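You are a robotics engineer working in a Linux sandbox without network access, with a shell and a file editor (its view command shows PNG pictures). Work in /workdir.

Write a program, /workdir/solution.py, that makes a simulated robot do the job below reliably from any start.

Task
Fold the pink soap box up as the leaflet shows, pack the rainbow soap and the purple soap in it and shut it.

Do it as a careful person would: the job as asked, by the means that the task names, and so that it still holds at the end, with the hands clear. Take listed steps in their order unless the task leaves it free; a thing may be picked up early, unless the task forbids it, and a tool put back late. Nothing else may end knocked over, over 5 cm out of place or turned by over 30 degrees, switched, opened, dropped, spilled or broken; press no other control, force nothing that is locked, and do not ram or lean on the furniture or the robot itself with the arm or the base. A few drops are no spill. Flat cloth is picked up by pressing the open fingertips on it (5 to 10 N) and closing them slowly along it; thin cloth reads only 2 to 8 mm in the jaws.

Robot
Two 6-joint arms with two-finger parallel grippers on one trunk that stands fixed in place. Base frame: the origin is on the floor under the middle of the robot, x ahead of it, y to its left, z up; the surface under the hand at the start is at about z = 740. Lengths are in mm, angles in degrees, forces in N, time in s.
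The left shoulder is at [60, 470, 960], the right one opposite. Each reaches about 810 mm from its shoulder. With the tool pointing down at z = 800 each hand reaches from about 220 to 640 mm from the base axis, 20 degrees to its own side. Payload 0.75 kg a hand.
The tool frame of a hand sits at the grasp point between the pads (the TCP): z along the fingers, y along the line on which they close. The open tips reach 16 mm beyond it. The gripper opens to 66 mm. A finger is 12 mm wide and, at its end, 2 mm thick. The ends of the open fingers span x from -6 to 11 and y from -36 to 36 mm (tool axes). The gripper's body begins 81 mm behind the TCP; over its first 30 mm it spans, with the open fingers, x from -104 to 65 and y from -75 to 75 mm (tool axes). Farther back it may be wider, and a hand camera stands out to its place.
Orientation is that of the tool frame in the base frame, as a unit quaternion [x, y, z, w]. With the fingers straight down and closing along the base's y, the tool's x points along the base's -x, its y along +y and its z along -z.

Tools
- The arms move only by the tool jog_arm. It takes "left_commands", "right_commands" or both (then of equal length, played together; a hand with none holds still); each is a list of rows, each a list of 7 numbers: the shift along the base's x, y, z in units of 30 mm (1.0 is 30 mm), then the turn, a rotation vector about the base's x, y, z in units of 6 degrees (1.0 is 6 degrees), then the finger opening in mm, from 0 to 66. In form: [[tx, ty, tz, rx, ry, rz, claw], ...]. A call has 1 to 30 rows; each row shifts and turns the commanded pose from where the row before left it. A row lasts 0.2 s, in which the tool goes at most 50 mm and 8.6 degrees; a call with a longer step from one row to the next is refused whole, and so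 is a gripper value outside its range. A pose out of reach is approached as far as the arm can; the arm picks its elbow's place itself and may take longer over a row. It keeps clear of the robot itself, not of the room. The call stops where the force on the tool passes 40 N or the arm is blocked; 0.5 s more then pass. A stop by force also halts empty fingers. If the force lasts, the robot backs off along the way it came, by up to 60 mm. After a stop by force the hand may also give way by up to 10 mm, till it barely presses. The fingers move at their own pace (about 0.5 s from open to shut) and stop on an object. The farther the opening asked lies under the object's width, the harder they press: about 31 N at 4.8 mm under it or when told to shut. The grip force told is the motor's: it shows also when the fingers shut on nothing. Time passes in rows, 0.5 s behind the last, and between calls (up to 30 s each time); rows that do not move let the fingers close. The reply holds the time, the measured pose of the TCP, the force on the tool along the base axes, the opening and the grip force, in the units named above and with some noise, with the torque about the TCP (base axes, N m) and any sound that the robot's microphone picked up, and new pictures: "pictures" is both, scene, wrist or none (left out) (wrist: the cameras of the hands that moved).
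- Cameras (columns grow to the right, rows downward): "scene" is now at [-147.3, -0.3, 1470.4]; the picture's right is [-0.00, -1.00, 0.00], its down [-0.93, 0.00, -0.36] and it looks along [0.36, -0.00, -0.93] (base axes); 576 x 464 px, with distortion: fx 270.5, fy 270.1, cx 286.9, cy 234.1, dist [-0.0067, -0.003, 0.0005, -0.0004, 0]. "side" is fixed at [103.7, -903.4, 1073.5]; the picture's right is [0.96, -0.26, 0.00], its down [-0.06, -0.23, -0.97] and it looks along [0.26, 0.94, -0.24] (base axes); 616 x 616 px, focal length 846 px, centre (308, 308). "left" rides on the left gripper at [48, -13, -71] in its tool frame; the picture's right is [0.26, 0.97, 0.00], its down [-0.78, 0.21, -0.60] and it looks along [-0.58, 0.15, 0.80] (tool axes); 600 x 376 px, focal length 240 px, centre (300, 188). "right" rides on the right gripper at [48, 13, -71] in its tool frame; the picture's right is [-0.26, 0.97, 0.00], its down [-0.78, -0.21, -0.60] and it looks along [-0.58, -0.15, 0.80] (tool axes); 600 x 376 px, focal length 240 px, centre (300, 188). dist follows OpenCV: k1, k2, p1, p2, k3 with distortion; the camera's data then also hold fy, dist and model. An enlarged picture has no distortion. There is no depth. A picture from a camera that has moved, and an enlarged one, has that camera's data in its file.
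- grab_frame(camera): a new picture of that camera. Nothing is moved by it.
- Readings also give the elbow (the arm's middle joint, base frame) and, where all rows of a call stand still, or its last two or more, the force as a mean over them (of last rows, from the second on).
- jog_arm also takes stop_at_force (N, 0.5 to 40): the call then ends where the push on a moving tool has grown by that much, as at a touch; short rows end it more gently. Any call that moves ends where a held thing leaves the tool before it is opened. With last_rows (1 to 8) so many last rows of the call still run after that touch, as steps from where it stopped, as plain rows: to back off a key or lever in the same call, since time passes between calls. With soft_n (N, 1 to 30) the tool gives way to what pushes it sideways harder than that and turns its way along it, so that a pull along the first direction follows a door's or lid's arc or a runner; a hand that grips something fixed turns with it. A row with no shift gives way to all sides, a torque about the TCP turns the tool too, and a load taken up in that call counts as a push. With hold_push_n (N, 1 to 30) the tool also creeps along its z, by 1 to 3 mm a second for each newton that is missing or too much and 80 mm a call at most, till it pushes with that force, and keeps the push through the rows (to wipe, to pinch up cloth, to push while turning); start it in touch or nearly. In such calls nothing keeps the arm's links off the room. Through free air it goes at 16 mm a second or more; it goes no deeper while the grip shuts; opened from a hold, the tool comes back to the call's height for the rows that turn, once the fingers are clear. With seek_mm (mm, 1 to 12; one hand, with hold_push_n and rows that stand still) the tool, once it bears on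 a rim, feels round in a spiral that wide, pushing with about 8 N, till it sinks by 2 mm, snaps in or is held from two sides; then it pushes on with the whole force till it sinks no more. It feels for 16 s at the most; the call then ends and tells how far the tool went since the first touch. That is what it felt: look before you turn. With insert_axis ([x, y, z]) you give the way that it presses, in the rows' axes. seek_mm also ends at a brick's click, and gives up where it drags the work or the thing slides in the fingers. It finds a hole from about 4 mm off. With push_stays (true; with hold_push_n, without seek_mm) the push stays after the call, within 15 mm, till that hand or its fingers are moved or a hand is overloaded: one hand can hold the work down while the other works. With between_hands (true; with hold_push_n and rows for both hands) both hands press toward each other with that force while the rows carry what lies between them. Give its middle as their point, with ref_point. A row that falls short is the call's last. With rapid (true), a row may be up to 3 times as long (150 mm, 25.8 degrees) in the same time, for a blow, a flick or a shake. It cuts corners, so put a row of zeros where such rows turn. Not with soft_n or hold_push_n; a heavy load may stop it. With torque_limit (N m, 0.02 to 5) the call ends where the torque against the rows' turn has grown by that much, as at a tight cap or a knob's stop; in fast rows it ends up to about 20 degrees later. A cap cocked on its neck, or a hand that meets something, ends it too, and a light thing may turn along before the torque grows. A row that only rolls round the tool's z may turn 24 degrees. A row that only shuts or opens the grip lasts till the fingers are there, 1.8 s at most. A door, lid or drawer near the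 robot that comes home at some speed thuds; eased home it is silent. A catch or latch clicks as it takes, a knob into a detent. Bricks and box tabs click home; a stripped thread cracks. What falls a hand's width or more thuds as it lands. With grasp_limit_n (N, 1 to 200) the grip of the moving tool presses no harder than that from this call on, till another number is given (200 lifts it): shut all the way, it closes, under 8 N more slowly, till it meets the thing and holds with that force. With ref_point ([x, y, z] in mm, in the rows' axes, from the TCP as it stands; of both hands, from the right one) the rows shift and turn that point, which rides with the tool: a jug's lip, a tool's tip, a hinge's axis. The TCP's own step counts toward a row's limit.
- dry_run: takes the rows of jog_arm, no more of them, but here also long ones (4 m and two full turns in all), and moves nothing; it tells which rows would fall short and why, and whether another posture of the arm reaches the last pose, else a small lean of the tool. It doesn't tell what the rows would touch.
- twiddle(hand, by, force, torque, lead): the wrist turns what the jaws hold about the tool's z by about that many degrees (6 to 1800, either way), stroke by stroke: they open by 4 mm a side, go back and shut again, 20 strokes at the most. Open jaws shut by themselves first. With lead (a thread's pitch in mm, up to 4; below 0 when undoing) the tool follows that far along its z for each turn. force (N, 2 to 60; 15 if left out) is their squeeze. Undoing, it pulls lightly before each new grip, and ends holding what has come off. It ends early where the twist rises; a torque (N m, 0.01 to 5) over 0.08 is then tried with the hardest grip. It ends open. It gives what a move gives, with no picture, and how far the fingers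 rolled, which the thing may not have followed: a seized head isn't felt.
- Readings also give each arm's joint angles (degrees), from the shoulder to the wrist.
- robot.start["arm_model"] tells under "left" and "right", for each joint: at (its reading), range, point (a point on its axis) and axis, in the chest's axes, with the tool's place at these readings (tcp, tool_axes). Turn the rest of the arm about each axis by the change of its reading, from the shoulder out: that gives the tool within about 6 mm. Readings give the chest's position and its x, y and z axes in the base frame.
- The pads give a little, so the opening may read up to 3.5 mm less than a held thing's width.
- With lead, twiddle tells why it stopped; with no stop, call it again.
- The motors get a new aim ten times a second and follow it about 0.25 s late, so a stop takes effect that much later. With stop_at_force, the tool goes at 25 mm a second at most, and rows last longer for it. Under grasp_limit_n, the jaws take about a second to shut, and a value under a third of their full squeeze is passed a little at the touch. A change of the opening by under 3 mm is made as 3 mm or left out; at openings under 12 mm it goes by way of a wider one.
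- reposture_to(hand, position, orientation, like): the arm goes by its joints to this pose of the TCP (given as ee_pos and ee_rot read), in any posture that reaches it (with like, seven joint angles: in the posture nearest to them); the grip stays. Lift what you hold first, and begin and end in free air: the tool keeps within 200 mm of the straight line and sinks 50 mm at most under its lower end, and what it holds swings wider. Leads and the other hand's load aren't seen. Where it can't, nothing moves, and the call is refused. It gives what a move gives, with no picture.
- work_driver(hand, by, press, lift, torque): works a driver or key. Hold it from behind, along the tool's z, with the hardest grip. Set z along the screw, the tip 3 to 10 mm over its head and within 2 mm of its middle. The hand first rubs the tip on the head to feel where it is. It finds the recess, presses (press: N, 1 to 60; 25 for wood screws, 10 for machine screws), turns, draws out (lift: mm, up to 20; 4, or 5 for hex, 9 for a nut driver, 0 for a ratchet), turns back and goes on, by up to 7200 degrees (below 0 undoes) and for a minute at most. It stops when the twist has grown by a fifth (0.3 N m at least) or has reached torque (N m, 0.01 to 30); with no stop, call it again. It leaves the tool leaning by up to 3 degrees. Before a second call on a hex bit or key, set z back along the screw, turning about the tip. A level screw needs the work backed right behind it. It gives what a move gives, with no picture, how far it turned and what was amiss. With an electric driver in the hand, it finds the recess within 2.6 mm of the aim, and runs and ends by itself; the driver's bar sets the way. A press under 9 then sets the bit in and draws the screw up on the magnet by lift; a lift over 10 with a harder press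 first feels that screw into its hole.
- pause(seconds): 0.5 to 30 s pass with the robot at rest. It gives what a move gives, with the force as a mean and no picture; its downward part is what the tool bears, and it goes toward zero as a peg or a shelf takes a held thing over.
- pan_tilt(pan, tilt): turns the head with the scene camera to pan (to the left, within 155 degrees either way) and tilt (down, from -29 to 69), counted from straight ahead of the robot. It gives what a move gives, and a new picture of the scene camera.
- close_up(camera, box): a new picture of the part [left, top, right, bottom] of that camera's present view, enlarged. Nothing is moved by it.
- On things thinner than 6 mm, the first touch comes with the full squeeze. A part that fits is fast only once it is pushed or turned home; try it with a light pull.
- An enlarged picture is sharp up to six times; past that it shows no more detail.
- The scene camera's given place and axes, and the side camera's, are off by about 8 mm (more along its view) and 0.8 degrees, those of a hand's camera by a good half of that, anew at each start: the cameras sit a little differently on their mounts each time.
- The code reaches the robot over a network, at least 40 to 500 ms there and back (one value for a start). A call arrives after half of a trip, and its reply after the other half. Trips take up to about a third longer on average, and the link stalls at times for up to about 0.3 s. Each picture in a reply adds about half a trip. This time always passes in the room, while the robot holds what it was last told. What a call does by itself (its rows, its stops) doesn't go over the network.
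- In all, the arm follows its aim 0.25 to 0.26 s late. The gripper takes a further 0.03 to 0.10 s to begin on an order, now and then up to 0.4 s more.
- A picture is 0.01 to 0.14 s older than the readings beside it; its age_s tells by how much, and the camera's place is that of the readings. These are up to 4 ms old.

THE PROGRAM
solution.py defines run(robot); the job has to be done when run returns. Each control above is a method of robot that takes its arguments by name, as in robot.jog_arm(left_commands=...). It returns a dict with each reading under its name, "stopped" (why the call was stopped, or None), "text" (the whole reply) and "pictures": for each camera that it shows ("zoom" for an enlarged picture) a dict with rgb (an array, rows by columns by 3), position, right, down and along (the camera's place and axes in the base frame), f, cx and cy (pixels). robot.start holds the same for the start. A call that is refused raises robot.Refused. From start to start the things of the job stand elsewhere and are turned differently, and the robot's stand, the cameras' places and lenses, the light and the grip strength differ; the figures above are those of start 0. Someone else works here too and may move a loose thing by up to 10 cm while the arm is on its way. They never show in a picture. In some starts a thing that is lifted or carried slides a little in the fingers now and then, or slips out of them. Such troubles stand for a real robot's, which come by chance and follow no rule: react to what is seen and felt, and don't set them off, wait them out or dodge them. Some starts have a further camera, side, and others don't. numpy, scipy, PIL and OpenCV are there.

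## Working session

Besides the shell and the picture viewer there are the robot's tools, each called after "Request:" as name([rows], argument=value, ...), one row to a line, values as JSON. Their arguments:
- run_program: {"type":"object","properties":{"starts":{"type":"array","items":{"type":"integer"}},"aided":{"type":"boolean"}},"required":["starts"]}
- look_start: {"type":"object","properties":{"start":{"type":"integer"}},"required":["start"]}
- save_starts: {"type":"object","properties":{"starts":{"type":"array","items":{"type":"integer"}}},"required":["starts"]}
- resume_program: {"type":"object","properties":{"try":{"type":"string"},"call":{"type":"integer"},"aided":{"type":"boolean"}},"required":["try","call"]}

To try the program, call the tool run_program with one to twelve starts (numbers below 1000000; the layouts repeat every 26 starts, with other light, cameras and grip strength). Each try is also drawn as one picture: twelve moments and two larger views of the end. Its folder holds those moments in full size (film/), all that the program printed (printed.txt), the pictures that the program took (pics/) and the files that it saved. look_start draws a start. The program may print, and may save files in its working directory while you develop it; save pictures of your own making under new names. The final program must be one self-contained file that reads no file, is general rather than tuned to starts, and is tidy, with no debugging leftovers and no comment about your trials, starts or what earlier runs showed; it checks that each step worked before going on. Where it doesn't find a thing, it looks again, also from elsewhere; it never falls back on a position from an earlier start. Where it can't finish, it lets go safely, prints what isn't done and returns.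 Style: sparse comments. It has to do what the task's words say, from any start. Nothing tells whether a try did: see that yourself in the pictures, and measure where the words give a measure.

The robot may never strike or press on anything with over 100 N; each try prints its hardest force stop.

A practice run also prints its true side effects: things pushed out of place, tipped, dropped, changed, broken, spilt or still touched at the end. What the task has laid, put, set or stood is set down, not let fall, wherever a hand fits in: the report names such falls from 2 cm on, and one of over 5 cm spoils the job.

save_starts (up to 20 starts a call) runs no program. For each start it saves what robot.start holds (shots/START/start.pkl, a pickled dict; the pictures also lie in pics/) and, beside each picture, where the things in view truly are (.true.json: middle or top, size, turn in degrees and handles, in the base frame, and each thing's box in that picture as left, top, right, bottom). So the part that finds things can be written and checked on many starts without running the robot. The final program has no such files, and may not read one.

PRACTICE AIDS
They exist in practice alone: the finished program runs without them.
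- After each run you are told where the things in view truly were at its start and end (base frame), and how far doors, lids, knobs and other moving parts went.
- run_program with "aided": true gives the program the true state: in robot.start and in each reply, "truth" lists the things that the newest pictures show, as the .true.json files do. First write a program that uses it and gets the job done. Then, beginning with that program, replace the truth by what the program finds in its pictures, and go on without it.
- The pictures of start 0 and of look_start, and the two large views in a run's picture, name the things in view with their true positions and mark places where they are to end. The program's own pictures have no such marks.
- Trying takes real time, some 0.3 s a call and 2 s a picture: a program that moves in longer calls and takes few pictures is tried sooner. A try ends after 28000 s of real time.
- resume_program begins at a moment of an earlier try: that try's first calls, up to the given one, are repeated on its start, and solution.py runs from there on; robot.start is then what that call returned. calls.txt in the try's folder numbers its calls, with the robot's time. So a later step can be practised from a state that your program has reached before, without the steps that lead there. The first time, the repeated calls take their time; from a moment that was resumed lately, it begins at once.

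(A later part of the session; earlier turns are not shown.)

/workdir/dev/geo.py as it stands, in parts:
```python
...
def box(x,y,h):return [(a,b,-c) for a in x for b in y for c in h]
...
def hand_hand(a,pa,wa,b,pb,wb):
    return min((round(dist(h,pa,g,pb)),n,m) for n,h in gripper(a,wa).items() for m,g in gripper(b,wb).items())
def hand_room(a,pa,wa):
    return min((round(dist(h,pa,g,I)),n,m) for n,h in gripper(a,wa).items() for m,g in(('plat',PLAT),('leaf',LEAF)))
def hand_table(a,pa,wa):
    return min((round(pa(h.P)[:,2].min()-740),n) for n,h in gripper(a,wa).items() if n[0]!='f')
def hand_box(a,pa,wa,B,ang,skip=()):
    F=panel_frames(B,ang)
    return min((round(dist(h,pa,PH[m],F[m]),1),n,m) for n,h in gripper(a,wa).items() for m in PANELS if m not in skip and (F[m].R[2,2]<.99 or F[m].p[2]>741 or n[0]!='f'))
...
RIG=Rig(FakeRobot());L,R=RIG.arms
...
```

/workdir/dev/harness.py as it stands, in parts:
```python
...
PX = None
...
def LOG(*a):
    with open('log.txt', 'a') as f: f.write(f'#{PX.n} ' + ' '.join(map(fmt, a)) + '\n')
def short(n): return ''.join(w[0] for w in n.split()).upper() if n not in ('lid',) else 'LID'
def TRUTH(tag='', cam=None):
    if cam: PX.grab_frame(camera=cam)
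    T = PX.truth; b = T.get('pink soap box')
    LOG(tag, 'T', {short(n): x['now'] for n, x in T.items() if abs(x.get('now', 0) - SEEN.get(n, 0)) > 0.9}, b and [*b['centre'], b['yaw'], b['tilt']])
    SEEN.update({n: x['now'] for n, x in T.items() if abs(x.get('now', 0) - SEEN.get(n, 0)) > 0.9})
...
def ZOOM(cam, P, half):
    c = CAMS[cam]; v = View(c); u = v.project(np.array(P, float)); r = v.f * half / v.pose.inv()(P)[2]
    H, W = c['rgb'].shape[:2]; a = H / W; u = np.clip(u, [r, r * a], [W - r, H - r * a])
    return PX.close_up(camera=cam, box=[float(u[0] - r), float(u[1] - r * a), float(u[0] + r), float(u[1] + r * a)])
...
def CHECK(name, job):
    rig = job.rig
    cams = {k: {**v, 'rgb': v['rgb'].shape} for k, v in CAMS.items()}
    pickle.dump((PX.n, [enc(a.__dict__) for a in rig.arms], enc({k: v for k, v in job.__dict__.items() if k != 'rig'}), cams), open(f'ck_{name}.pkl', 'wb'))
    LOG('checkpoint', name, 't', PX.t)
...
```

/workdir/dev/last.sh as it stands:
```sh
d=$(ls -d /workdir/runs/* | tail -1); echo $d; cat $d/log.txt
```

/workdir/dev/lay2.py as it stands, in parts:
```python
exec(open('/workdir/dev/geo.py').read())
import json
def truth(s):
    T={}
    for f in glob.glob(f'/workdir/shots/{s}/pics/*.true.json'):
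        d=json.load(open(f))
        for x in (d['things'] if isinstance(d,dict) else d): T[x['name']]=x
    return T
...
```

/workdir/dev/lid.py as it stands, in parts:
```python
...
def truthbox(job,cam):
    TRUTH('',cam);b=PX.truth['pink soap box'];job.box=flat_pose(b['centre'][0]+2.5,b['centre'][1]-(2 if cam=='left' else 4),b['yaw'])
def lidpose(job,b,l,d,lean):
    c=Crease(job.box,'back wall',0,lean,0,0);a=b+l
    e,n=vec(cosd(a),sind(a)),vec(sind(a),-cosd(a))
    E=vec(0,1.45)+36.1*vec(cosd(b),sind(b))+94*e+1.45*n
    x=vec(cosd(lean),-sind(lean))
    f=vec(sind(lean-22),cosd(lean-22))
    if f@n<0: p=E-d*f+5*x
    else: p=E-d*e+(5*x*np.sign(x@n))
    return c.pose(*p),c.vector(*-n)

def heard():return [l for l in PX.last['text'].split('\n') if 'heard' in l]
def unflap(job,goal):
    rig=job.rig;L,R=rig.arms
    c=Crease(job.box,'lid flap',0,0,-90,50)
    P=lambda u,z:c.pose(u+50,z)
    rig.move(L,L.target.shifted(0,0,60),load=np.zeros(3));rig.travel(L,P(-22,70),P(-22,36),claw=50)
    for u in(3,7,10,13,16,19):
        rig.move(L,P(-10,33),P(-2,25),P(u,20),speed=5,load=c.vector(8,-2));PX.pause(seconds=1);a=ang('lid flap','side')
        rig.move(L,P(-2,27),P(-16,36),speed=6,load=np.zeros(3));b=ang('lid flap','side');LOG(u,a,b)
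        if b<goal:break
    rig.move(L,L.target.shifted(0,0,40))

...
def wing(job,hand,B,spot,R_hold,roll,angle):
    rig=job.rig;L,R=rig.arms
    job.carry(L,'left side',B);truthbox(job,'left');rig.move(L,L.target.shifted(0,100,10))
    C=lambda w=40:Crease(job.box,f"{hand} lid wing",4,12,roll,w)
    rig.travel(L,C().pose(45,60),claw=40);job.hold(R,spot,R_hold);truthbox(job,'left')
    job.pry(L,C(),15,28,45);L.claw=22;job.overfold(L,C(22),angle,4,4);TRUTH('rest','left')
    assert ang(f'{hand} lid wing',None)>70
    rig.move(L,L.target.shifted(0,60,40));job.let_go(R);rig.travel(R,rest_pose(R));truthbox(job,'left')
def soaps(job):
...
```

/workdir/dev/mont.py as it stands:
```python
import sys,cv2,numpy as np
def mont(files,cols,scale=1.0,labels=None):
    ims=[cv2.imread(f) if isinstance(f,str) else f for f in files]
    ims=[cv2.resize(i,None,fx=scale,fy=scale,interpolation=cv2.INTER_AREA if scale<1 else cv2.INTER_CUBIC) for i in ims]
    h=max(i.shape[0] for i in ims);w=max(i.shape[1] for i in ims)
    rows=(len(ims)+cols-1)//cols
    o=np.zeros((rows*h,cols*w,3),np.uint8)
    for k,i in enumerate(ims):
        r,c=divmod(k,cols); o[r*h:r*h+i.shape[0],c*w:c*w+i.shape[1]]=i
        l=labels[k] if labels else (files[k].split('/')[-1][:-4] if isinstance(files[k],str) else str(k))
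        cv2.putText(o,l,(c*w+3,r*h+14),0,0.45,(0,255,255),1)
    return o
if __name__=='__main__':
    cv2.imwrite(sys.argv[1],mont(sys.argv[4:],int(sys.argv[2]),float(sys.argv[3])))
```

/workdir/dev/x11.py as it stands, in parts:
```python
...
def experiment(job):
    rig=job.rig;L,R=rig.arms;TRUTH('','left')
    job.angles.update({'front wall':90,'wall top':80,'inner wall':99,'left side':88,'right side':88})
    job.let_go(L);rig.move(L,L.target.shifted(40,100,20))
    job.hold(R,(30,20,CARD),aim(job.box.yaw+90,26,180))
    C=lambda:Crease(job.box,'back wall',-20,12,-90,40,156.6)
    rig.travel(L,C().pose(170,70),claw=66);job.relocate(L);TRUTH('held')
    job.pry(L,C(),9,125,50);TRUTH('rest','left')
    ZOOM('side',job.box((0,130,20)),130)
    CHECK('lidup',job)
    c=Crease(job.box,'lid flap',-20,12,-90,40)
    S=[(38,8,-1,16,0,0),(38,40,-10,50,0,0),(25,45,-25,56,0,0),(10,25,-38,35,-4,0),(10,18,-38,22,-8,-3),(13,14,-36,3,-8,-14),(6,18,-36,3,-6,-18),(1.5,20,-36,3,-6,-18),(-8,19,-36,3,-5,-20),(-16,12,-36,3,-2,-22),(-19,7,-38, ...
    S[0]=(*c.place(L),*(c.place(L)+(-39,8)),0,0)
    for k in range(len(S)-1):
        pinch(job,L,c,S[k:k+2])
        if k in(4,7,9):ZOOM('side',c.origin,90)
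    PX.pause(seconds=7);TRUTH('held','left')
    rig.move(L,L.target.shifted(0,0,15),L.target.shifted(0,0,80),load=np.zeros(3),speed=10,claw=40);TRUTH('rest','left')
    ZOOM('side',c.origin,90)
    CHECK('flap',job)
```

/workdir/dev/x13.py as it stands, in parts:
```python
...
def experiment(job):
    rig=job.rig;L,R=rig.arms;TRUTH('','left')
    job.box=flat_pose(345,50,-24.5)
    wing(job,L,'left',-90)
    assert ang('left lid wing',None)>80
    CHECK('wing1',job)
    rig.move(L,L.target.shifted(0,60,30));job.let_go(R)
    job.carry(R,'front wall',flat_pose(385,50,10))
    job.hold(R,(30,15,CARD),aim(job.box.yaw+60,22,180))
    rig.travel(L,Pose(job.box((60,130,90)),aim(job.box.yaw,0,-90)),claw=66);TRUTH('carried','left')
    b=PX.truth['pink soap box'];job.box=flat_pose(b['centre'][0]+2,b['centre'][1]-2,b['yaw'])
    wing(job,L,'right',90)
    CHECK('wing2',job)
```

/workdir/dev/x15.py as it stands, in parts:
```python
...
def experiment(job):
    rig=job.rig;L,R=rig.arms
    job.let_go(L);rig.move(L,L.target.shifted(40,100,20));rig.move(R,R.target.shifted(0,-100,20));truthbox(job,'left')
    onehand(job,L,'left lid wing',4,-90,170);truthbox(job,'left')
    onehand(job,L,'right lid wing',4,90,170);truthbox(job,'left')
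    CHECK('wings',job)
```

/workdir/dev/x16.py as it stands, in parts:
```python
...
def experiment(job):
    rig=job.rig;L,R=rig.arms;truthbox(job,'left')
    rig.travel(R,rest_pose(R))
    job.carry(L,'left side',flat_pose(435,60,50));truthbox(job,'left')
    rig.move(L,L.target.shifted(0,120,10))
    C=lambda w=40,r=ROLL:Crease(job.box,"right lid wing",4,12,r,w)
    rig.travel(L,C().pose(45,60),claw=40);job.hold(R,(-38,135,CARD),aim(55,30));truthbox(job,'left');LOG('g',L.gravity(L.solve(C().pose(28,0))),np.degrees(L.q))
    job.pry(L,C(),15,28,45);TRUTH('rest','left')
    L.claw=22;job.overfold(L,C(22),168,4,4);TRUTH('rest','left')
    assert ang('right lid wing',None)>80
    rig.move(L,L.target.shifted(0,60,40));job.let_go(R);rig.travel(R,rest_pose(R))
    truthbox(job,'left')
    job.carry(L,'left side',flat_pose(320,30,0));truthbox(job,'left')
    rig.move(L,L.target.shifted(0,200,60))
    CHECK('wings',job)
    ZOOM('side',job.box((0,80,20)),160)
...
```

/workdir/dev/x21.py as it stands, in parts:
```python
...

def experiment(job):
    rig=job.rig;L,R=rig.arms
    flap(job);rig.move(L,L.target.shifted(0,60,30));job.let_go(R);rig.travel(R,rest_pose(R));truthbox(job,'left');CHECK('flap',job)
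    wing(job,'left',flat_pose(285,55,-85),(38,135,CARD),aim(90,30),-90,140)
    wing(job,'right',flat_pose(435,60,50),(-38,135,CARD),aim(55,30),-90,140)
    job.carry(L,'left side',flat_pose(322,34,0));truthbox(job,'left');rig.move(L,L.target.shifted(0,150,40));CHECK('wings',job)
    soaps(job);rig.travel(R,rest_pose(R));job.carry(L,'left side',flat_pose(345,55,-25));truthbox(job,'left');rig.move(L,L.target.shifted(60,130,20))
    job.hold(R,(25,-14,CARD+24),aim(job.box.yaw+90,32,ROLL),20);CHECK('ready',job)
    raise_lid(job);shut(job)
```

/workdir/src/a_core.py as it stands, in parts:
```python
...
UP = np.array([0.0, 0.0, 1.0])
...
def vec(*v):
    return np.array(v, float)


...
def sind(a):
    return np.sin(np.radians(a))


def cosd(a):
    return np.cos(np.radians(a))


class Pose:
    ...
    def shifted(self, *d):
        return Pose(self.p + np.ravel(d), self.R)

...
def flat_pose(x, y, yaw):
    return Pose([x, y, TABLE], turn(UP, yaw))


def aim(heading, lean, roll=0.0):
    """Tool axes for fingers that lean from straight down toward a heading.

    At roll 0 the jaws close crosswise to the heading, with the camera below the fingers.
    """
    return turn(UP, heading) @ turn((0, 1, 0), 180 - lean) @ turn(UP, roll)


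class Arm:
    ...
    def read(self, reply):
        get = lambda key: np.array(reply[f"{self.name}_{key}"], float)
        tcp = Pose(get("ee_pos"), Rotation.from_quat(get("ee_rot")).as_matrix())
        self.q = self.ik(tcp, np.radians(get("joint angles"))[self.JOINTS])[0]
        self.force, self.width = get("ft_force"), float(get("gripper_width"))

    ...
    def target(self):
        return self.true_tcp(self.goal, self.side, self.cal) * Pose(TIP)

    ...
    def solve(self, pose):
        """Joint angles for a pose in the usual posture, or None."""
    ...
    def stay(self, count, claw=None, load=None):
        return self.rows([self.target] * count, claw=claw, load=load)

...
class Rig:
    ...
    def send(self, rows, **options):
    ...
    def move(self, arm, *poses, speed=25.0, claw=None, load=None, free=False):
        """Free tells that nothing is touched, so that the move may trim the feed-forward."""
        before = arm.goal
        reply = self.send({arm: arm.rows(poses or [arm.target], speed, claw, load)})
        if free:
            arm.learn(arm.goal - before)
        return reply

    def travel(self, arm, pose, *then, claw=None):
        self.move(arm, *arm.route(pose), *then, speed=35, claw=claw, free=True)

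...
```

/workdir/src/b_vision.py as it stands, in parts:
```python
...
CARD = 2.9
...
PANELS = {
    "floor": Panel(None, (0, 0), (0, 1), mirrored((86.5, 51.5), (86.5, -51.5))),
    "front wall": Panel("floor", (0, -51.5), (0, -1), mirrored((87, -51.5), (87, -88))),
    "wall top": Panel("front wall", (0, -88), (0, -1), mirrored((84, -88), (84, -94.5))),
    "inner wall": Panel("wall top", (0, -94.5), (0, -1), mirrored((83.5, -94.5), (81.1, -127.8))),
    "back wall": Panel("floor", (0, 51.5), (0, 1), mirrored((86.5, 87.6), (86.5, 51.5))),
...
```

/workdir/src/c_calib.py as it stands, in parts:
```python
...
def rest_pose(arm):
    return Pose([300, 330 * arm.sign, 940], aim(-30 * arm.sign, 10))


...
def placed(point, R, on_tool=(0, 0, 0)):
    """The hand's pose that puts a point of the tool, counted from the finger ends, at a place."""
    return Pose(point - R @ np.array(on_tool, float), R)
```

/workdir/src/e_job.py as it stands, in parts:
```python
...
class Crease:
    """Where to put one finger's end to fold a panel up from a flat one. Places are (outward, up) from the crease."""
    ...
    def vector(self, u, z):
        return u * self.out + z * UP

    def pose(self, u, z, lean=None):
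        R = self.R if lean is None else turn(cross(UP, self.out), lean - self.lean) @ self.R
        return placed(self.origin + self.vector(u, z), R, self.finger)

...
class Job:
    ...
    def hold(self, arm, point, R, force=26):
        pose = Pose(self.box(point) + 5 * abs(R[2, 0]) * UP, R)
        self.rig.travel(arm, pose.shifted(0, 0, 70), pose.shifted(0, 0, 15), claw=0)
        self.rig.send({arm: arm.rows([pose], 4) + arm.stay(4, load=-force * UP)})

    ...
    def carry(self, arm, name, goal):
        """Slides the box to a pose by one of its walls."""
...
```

```bash
cd /workdir; sh dev/last.sh; d=$(ls -d runs/* | tail -1); python3 dev/mont.py dev/m.png 3 0.8 $d/pics/*zoom*.png 2>&1 | tail -1
```

```text
/workdir/runs/053_start9
#265  T {LF:1.2 RBE:85.8 RS:88.0 IW:99.0 BW:1.5 WT:79.7 FW:89.2 RFE:89.4 LID:7.4 LBE:85.8 LFE:89.4} [343.0 52.0 741.0 -24.0 0]
#266 [ 38.   3. -18.  28.   0.   0.] O [37.8  4.1] I [-17.8  28.9] F [-0.2  1.4] 0.0
#267 [ 14.   3. -42.  28.  -3.   0.] O [8.6 4.3] I [-47.   29.7] F [ 0.3 -4.2] 0.3
#268 [ 14.   7. -42.  18.  -8.  -1.] O [4.3 8.7] I [-52.6  21. ] F [ 3.9 -1.3] 1.3
#269 [ 15.  12. -40.   8.  -8.  -5.] O [ 6.4 13.9] I [-49.2  10.9] F [6.6 8.7] 0.9
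#270 [ 13.  14. -38.   3.  -8. -14.] O [ 3.8 10.7] I [-48.1   0.9] F [ 6.6 11. ] 0.8
#271  T {LF:80.1 LID:-0.1 BW:0.2} [343.0 52.0 741.0 -24.0 0]
#272 [  6.  18. -38.   3.  -6. -18.] O [-3.6 14.8] I [-47.9   1. ] F [ 5.4 16.6] 0.1
#273  T {LF:98.6} [343.0 52.0 741.0 -24.0 0]
#274 [  1.5  20.  -38.    3.   -4.  -18. ] O [-7.8 17.2] I [-47.7   1.2] F [ 4.3 17.8] 0.1
#275  T {LF:108.1} [343.0 52.0 741.0 -24.0 0]
#277 held T {} [343.0 52.0 741.0 -24.0 0]
#279 rest T {BW:5.5 LF:63.1 LID:8.7 LS:88.0} [343.0 52.0 741.0 -24.0 0]
#284  T {} [343.0 52.0 741.0 -24.0 0]
#284 checkpoint flap t 472.7
#289  T {} [283.0 58.0 741.0 -84.0 0]
#295  T {LID:5.9} [284.0 58.0 755.0 -84.0 11]
#305 held T {LLW:71.3} [285.0 58.0 755.0 -84.0 11]
#308 over [-13.1  13.1] [-13.5 14.7] [-7.2  7.2  4.2]
#309 over T {LLW:136.0} [285.0 58.0 755.0 -84.0 11]
#311 held T {LLW:138.9} [284.0 58.0 755.0 -84.0 11]
#313 rest T {LLW:79.8} [284.0 58.0 755.0 -84.0 11]
#317  T {} [283.0 58.0 741.0 -84.0 0]
#323  T {BW:4.5} [434.0 63.0 741.0 51.0 0]
#328  T {} [433.0 63.0 754.0 50.0 10]
#338 held T {RLW:54.4} [433.0 64.0 754.0 51.0 10]
#341 over [-14.1  13.8] [-13.5 14.7] [3.1 0.5 4. ]
#342 over T {RLW:136.7} [432.0 64.0 754.0 51.0 10]
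#344 held T {RLW:140.1} [432.0 63.0 754.0 51.0 10]
#346 rest T {RLW:80.3} [432.0 63.0 754.0 51.0 10]
#350  T {} [433.0 63.0 741.0 51.0 0]
#355  T {} [323.0 38.0 741.0 0.0 0]
#356 checkpoint wings t 614.6
#358  T {} [323.0 38.0 741.0 0.0 0]
#376  T {} [345.0 58.0 741.0 -24.0 0]
#379 checkpoint ready t 675.0
#382 in T {} [345.0 58.0 741.0 -24.0 0]
#389 up T {LID:43.4 BW:80.5 RBE:88.4} [345.0 58.0 741.0 -24.0 0]
#391 horn 15.4 [-4.  -7.1  2.5] [2.8 2.  0.7]
#392  T {LID:39.2 BW:87.2} [347.0 64.0 741.0 -23.0 0]
#392 checkpoint horn t 698.5
#393 [90 55 30 30] [3.  4.2 6.6] [-7.8 16.9 15.4] []
#394  T {FW:90.3 LID:49.0 RFE:90.8 LFE:90.9 BW:91.0 LLW:77.6 RLW:79.0 LBE:94.2} [349.0 63.0 741.0 -24.0 0]
#395 STOP stopped in row 4 (left hand): the force on the tool passed its limit at 40 N (the readings are from after the 
#395 Traceback (most recent call last):
  File "solution.py", line 838, in run
    experiment(job)
    ~~~~~~~~~~^^^^^
  File "solution.py", line 954, in experiment
    raise_lid(job);shut(job)
                   ~~~~^^^^^
  File "solution.py", line 904, in shut
    p=push(job,[(90,28,30,32),(90,55,30,30),(90,66,30,29),(90,72,30,29),(90,77,30,29),(90,82,30,29)]);ZOOM('side',job.box((0,0,30)),110)
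  File "solution.py", line 892, in push
    rig.send({L:rows})
    ~~~~~~~~^^^^^^^^^^
  File "solution.py", line 311, in send
    raise (Slipped if "left the tool" in reply["stopped"] else Failed)(reply["stopped"])
<run_path>.Failed: stopped in row 4 (left hand): the force on the tool passed its limit at 40 N (the readings are from after the stop); the commanded pose is now the measured one
```

```bash
cd /workdir; d=runs/053_start9; ls $d/pics | tail -6; python3 - <<'E'
import cv2,glob,numpy as np
fs=sorted(glob.glob('/workdir/runs/053_start9/pics/*side.png'))[-2:]
ims=[cv2.resize(cv2.imread(f)[260:480,130:400],None,fx=2.5,fy=2.5,interpolation=cv2.INTER_CUBIC) for f in fs]
f=cv2.imread('/workdir/runs/053_start9/film.png');g=f[600:,640:]
g=cv2.resize(g,None,fx=550/g.shape[0],fy=550/g.shape[0])
cv2.imwrite('/workdir/dev/m.png',np.hstack([ims[1],g[:550]]))
E
```

```text
438_side.json
438_side.png
441_side.json
441_side.png
443_side.json
443_side.png
```

View /workdir/dev/m.png

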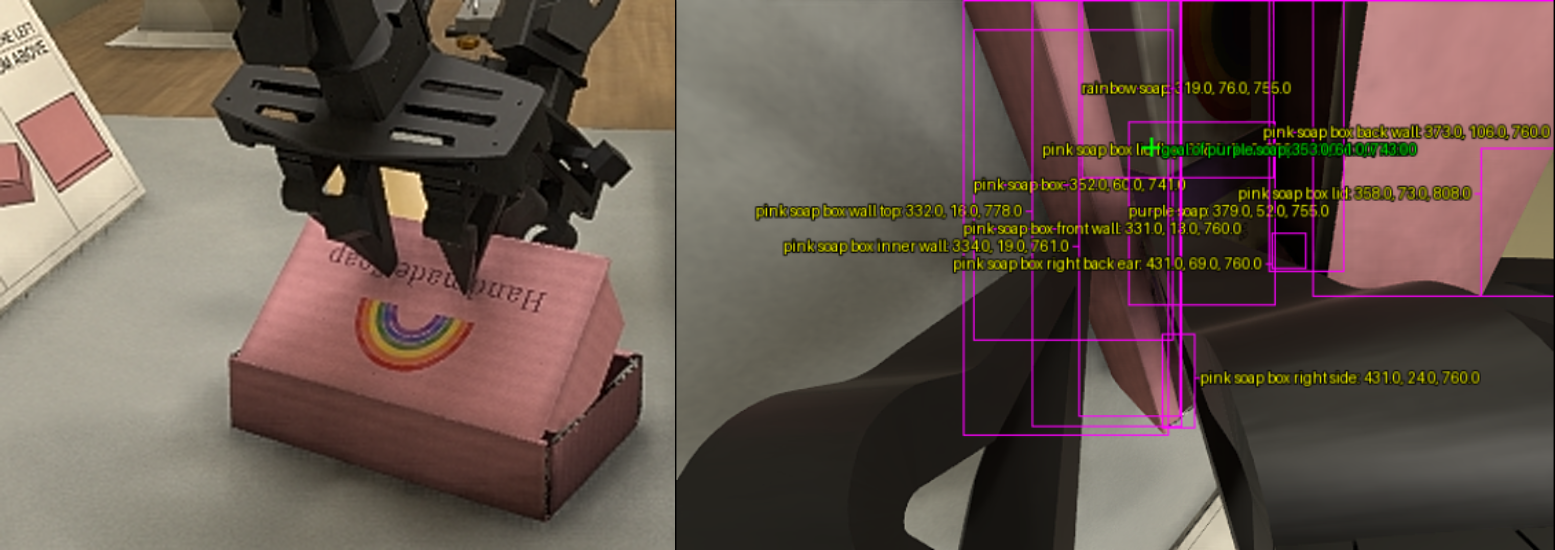

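```bash
cd /workdir; python3 - <<'E'
s=open('dev/lid.py').read()
s+='''
LROLL=90
def chain(b,l,d,lean):
    a=b+l;e,n=vec(cosd(a),sind(a)),vec(sind(a),-cosd(a))
    E=vec(0,1.45)+36.1*vec(cosd(b),sind(b))+94*e+1.45*n;f=vec(sind(lean-24),cosd(lean-24))
    return (E-d*f if f@n<0 else E-d*e),n
def lpose(job,b,l,d,lean,w):
    c=Crease(job.box,'back wall',0,lean,LROLL,w);p,n=chain(b,l,d,lean);j=vec(cosd(lean),-sind(lean))
    return c.pose(*(p+(w+2*(n@j>0))*j)),c.vector(*-n)
def lpush(job,S,F=3,H=0,verbose=True,R_rows=None):
    rig=job.rig;L,R=rig.arms;c=Crease(job.box,'back wall',0,40,0,0)
    for s0,s1 in zip(S,S[1:]):
        rows=[]
        for t in(.25,.5,.75,1):
            s=np.array(s0)+t*np.subtract(s1,s0);p,n=lpose(job,*s);rows+=L.rows([p],6,claw=s[4],load=F*n+c.vector(-3 if s1[0]<35 else -H,0))
        with suppress(Slipped):rig.send({L:rows})
        if verbose:LOG(s1,job.box.R.T@(L.pose.p-p.p),job.box.R.T@L.force);TRUTH('','side')
    return p
def rpose(job,y,z,lean):return placed(job.box((0,y,z)),aim(job.box.yaw+90,lean,180),(5,0,0))
def raise2(job):
    rig=job.rig;L,R=rig.arms;c=Crease(job.box,'back wall',0,38,LROLL,0)
    rig.travel(L,c.pose(170,70),c.pose(165,12),claw=0);rig.move(L,c.pose(150,4),c.pose(130,4),speed=4,load=c.vector(-1,0));TRUTH('in','side')
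    lpush(job,[(4,5,12,38,0),(14,10,13,38,0),(30,14,16,38,0),(50,16,23,38,0),(70,16,30,38,0),(88,18,35,35,0),(90,28,37,32,0)],verbose=False);TRUTH('up','side')
    rig.send({R:R.stay(3,load=np.zeros(3))+R.rows([R.target.shifted(0,0,8),rpose(job,-62,52,40)],8)})
    rig.move(R,rpose(job,-62,30,40),rpose(job,-53,28,40),speed=6,claw=50);TRUTH('stop','side')
    lpush(job,[(90,28,37,32,0),(90,45,37,30,30),(90,55,38,28,64),(90,62,39,34,64),(90,68,39,32,62)])
    CHECK('straddle',job)
def tuck(job):
    rig=job.rig;L,R=rig.arms;back=job.box.R[:,1]
    ZOOM('side',job.box((0,0,40)),110)
    rig.move(R,rpose(job,-68,32,35),rpose(job,-68,53,16),speed=8,free=True)
    for y,z,F in((-58,53,0),(-52,52,5),(-46,50,10),(-38,49,13)):
        rows=R.rows([rpose(job,y,z,16)],3,load=F*back)
        with suppress(Slipped):rig.send({R:rows,L:L.stay(len(rows),load=-F*back-3*UP)})
        LOG(y,job.box.R.T@(R.pose.p-R.target.p),job.box.R.T@R.force,job.box.R.T@(L.pose.p-L.target.p));TRUTH('','side')
    ZOOM('side',job.box((0,0,40)),110)
    rig.move(R,rpose(job,-39,44,18),speed=3,load=11*back-2*UP);TRUTH('','side')
    lpush(job,[(90,68,39,32,62),(90,74,39,27,61),(90,80,39,21,60)],F=12,H=10)
    ZOOM('side',job.box((0,0,40)),110)
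    rig.send({R:R.rows([rpose(job,-50,46,20),rpose(job,-90,70,25)],6,load=np.zeros(3)),L:L.stay(3,load=-8*UP)});TRUTH('R off','side')
    p=lpush(job,[(90,80,39,21,60),(90,92,39,8,62)],F=14)
    CHECK('down',job);PX.pause(seconds=5)
    for z in(8,90):
        rig.move(L,p.shifted(0,0,z),load=np.zeros(3),speed=6,claw=66);LOG(z,L.force,heard());TRUTH('rest','side')
    PX.pause(seconds=15);TRUTH('later','side');LOG({short(n):x['now'] for n,x in PX.truth.items() if 'now' in x})
    ZOOM('side',job.box((0,30,50)),150)
'''
open('dev/lid.py','w').write(s)
open('dev/x21.py','w').write(s+'''
def experiment(job):
    rig=job.rig;L,R=rig.arms
    wing(job,'left',flat_pose(285,55,-85),(38,135,CARD),aim(90,30),-90,162)
    wing(job,'right',flat_pose(435,60,50),(-38,135,CARD),aim(55,30),-90,162)
    job.carry(L,'left side',flat_pose(322,34,0));truthbox(job,'left');rig.move(L,L.target.shifted(0,150,40));CHECK('wings',job)
    soaps(job);rig.travel(R,rest_pose(R));job.carry(L,'left side',flat_pose(345,55,-25));truthbox(job,'left');rig.move(L,L.target.shifted(60,130,20))
    job.hold(R,(25,-12,CARD+24),aim(job.box.yaw+90,33,180),20);CHECK('ready',job)
    raise2(job);tuck(job)
''')
exec(open('/workdir/dev/geo.py').read());exec(open('/workdir/dev/lid.py').read())
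job=Job(RIG);job.box=flat_pose(345,55,-25);A={n:88 for n in PANELS if 'side' in n or 'ear' in n};A.update({'front wall':89,'wall top':80,'inner wall':99,'lid flap':63,'left lid wing':96,'right lid wing':99})
h0=Pose(job.box((25,-12,CARD+27)),aim(65,33,180))
for LROLL in(90,-90):
  for s,h,w in [((4,5,12,38,0),h0,0),((88,18,35,35,0),h0,0),((90,28,37,32,0),h0,0),((90,45,37,30,30),rpose(job,-53,28,40),50),((90,55,38,28,64),rpose(job,-53,28,40),50),((90,68,39,32,62),rpose(job,-53,28,40),50),((90,68,39,32,62),rpose(job,-38,49,16),50),((90,80,39,21,60),rpose(job,-39,44,18),50)]:
    p,_=lpose(job,*s);A.update({'back wall':s[0],'lid':s[1]})
    print(s,np.degrees(L.solve(p)),hand_hand('left',p,s[4],'right',h,w),hand_box('right',h,w,job.box,A),hand_box('left',p,s[4],job.box,A),hand_table('left',p,0),hand_room('left',p,0)[0],hand_room('right',h,0)[0])
E
```

```text
(4, 5, 12, 38, 0) [ 17.6  41.5  98.9  47.3  56.2 139.5] (137, 'rail', 'f-1') (np.float64(3.9), 'f-1', 'inner wall') (np.float64(-1.6), 'f1', 'lid flap') (24, 'rail') 39 61
(88, 18, 35, 35, 0) [ 37.1  29.8  97.1  43.9  53.9 165.1] (36, 'f1', 'cam') (np.float64(3.9), 'f-1', 'inner wall') (np.float64(0.0), 'f1', 'lid') (119, 'rail') 105 61
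(90, 28, 37, 32, 0) [ 39.8  30.6  95.7  40.4  52.3 169.8] (28, 'f1', 'cam') (np.float64(3.1), 'cam', 'lid flap') (np.float64(-0.0), 'f1', 'lid') (119, 'rail') 98 61
(90, 45, 37, 30, 30) [ 40.7  32.4  95.6  38.7  50.2 170.8] (57, 'f1', 'cam') (np.float64(-0.4), 'f-1', 'front wall') (np.float64(0.0), 'f1', 'lid') (105, 'rail') 94 25
(90, 55, 38, 28, 64) [ 40.3  33.6  96.   37.   48.7 170.8] (52, 'f1', 'cam') (np.float64(-0.4), 'f-1', 'front wall') (np.float64(-0.0), 'f1', 'lid') (94, 'rail') 90 25
(90, 68, 39, 32, 62) [ 39.8  35.9  96.5  43.8  47.7 164.5] (51, 'f1', 'cam') (np.float64(-0.4), 'f-1', 'front wall') (np.float64(-0.0), 'f1', 'lid') (74, 'rail') 90 25
(90, 68, 39, 32, 62) [ 39.8  35.9  96.5  43.8  47.7 164.5] (11, 'rail', 'cam') (np.float64(-4.1), 'f1', 'lid flap') (np.float64(-0.0), 'f1', 'lid') (74, 'rail') 90 54AttributeError: 'NoneType' object has no attribute 'degrees'

The above exception was the direct cause of the following exception:

Traceback (most recent call last):
  File "<stdin>", line 66, in <module>
TypeError: loop of ufunc does not support argument 0 of type NoneType which has no callable degrees method
```

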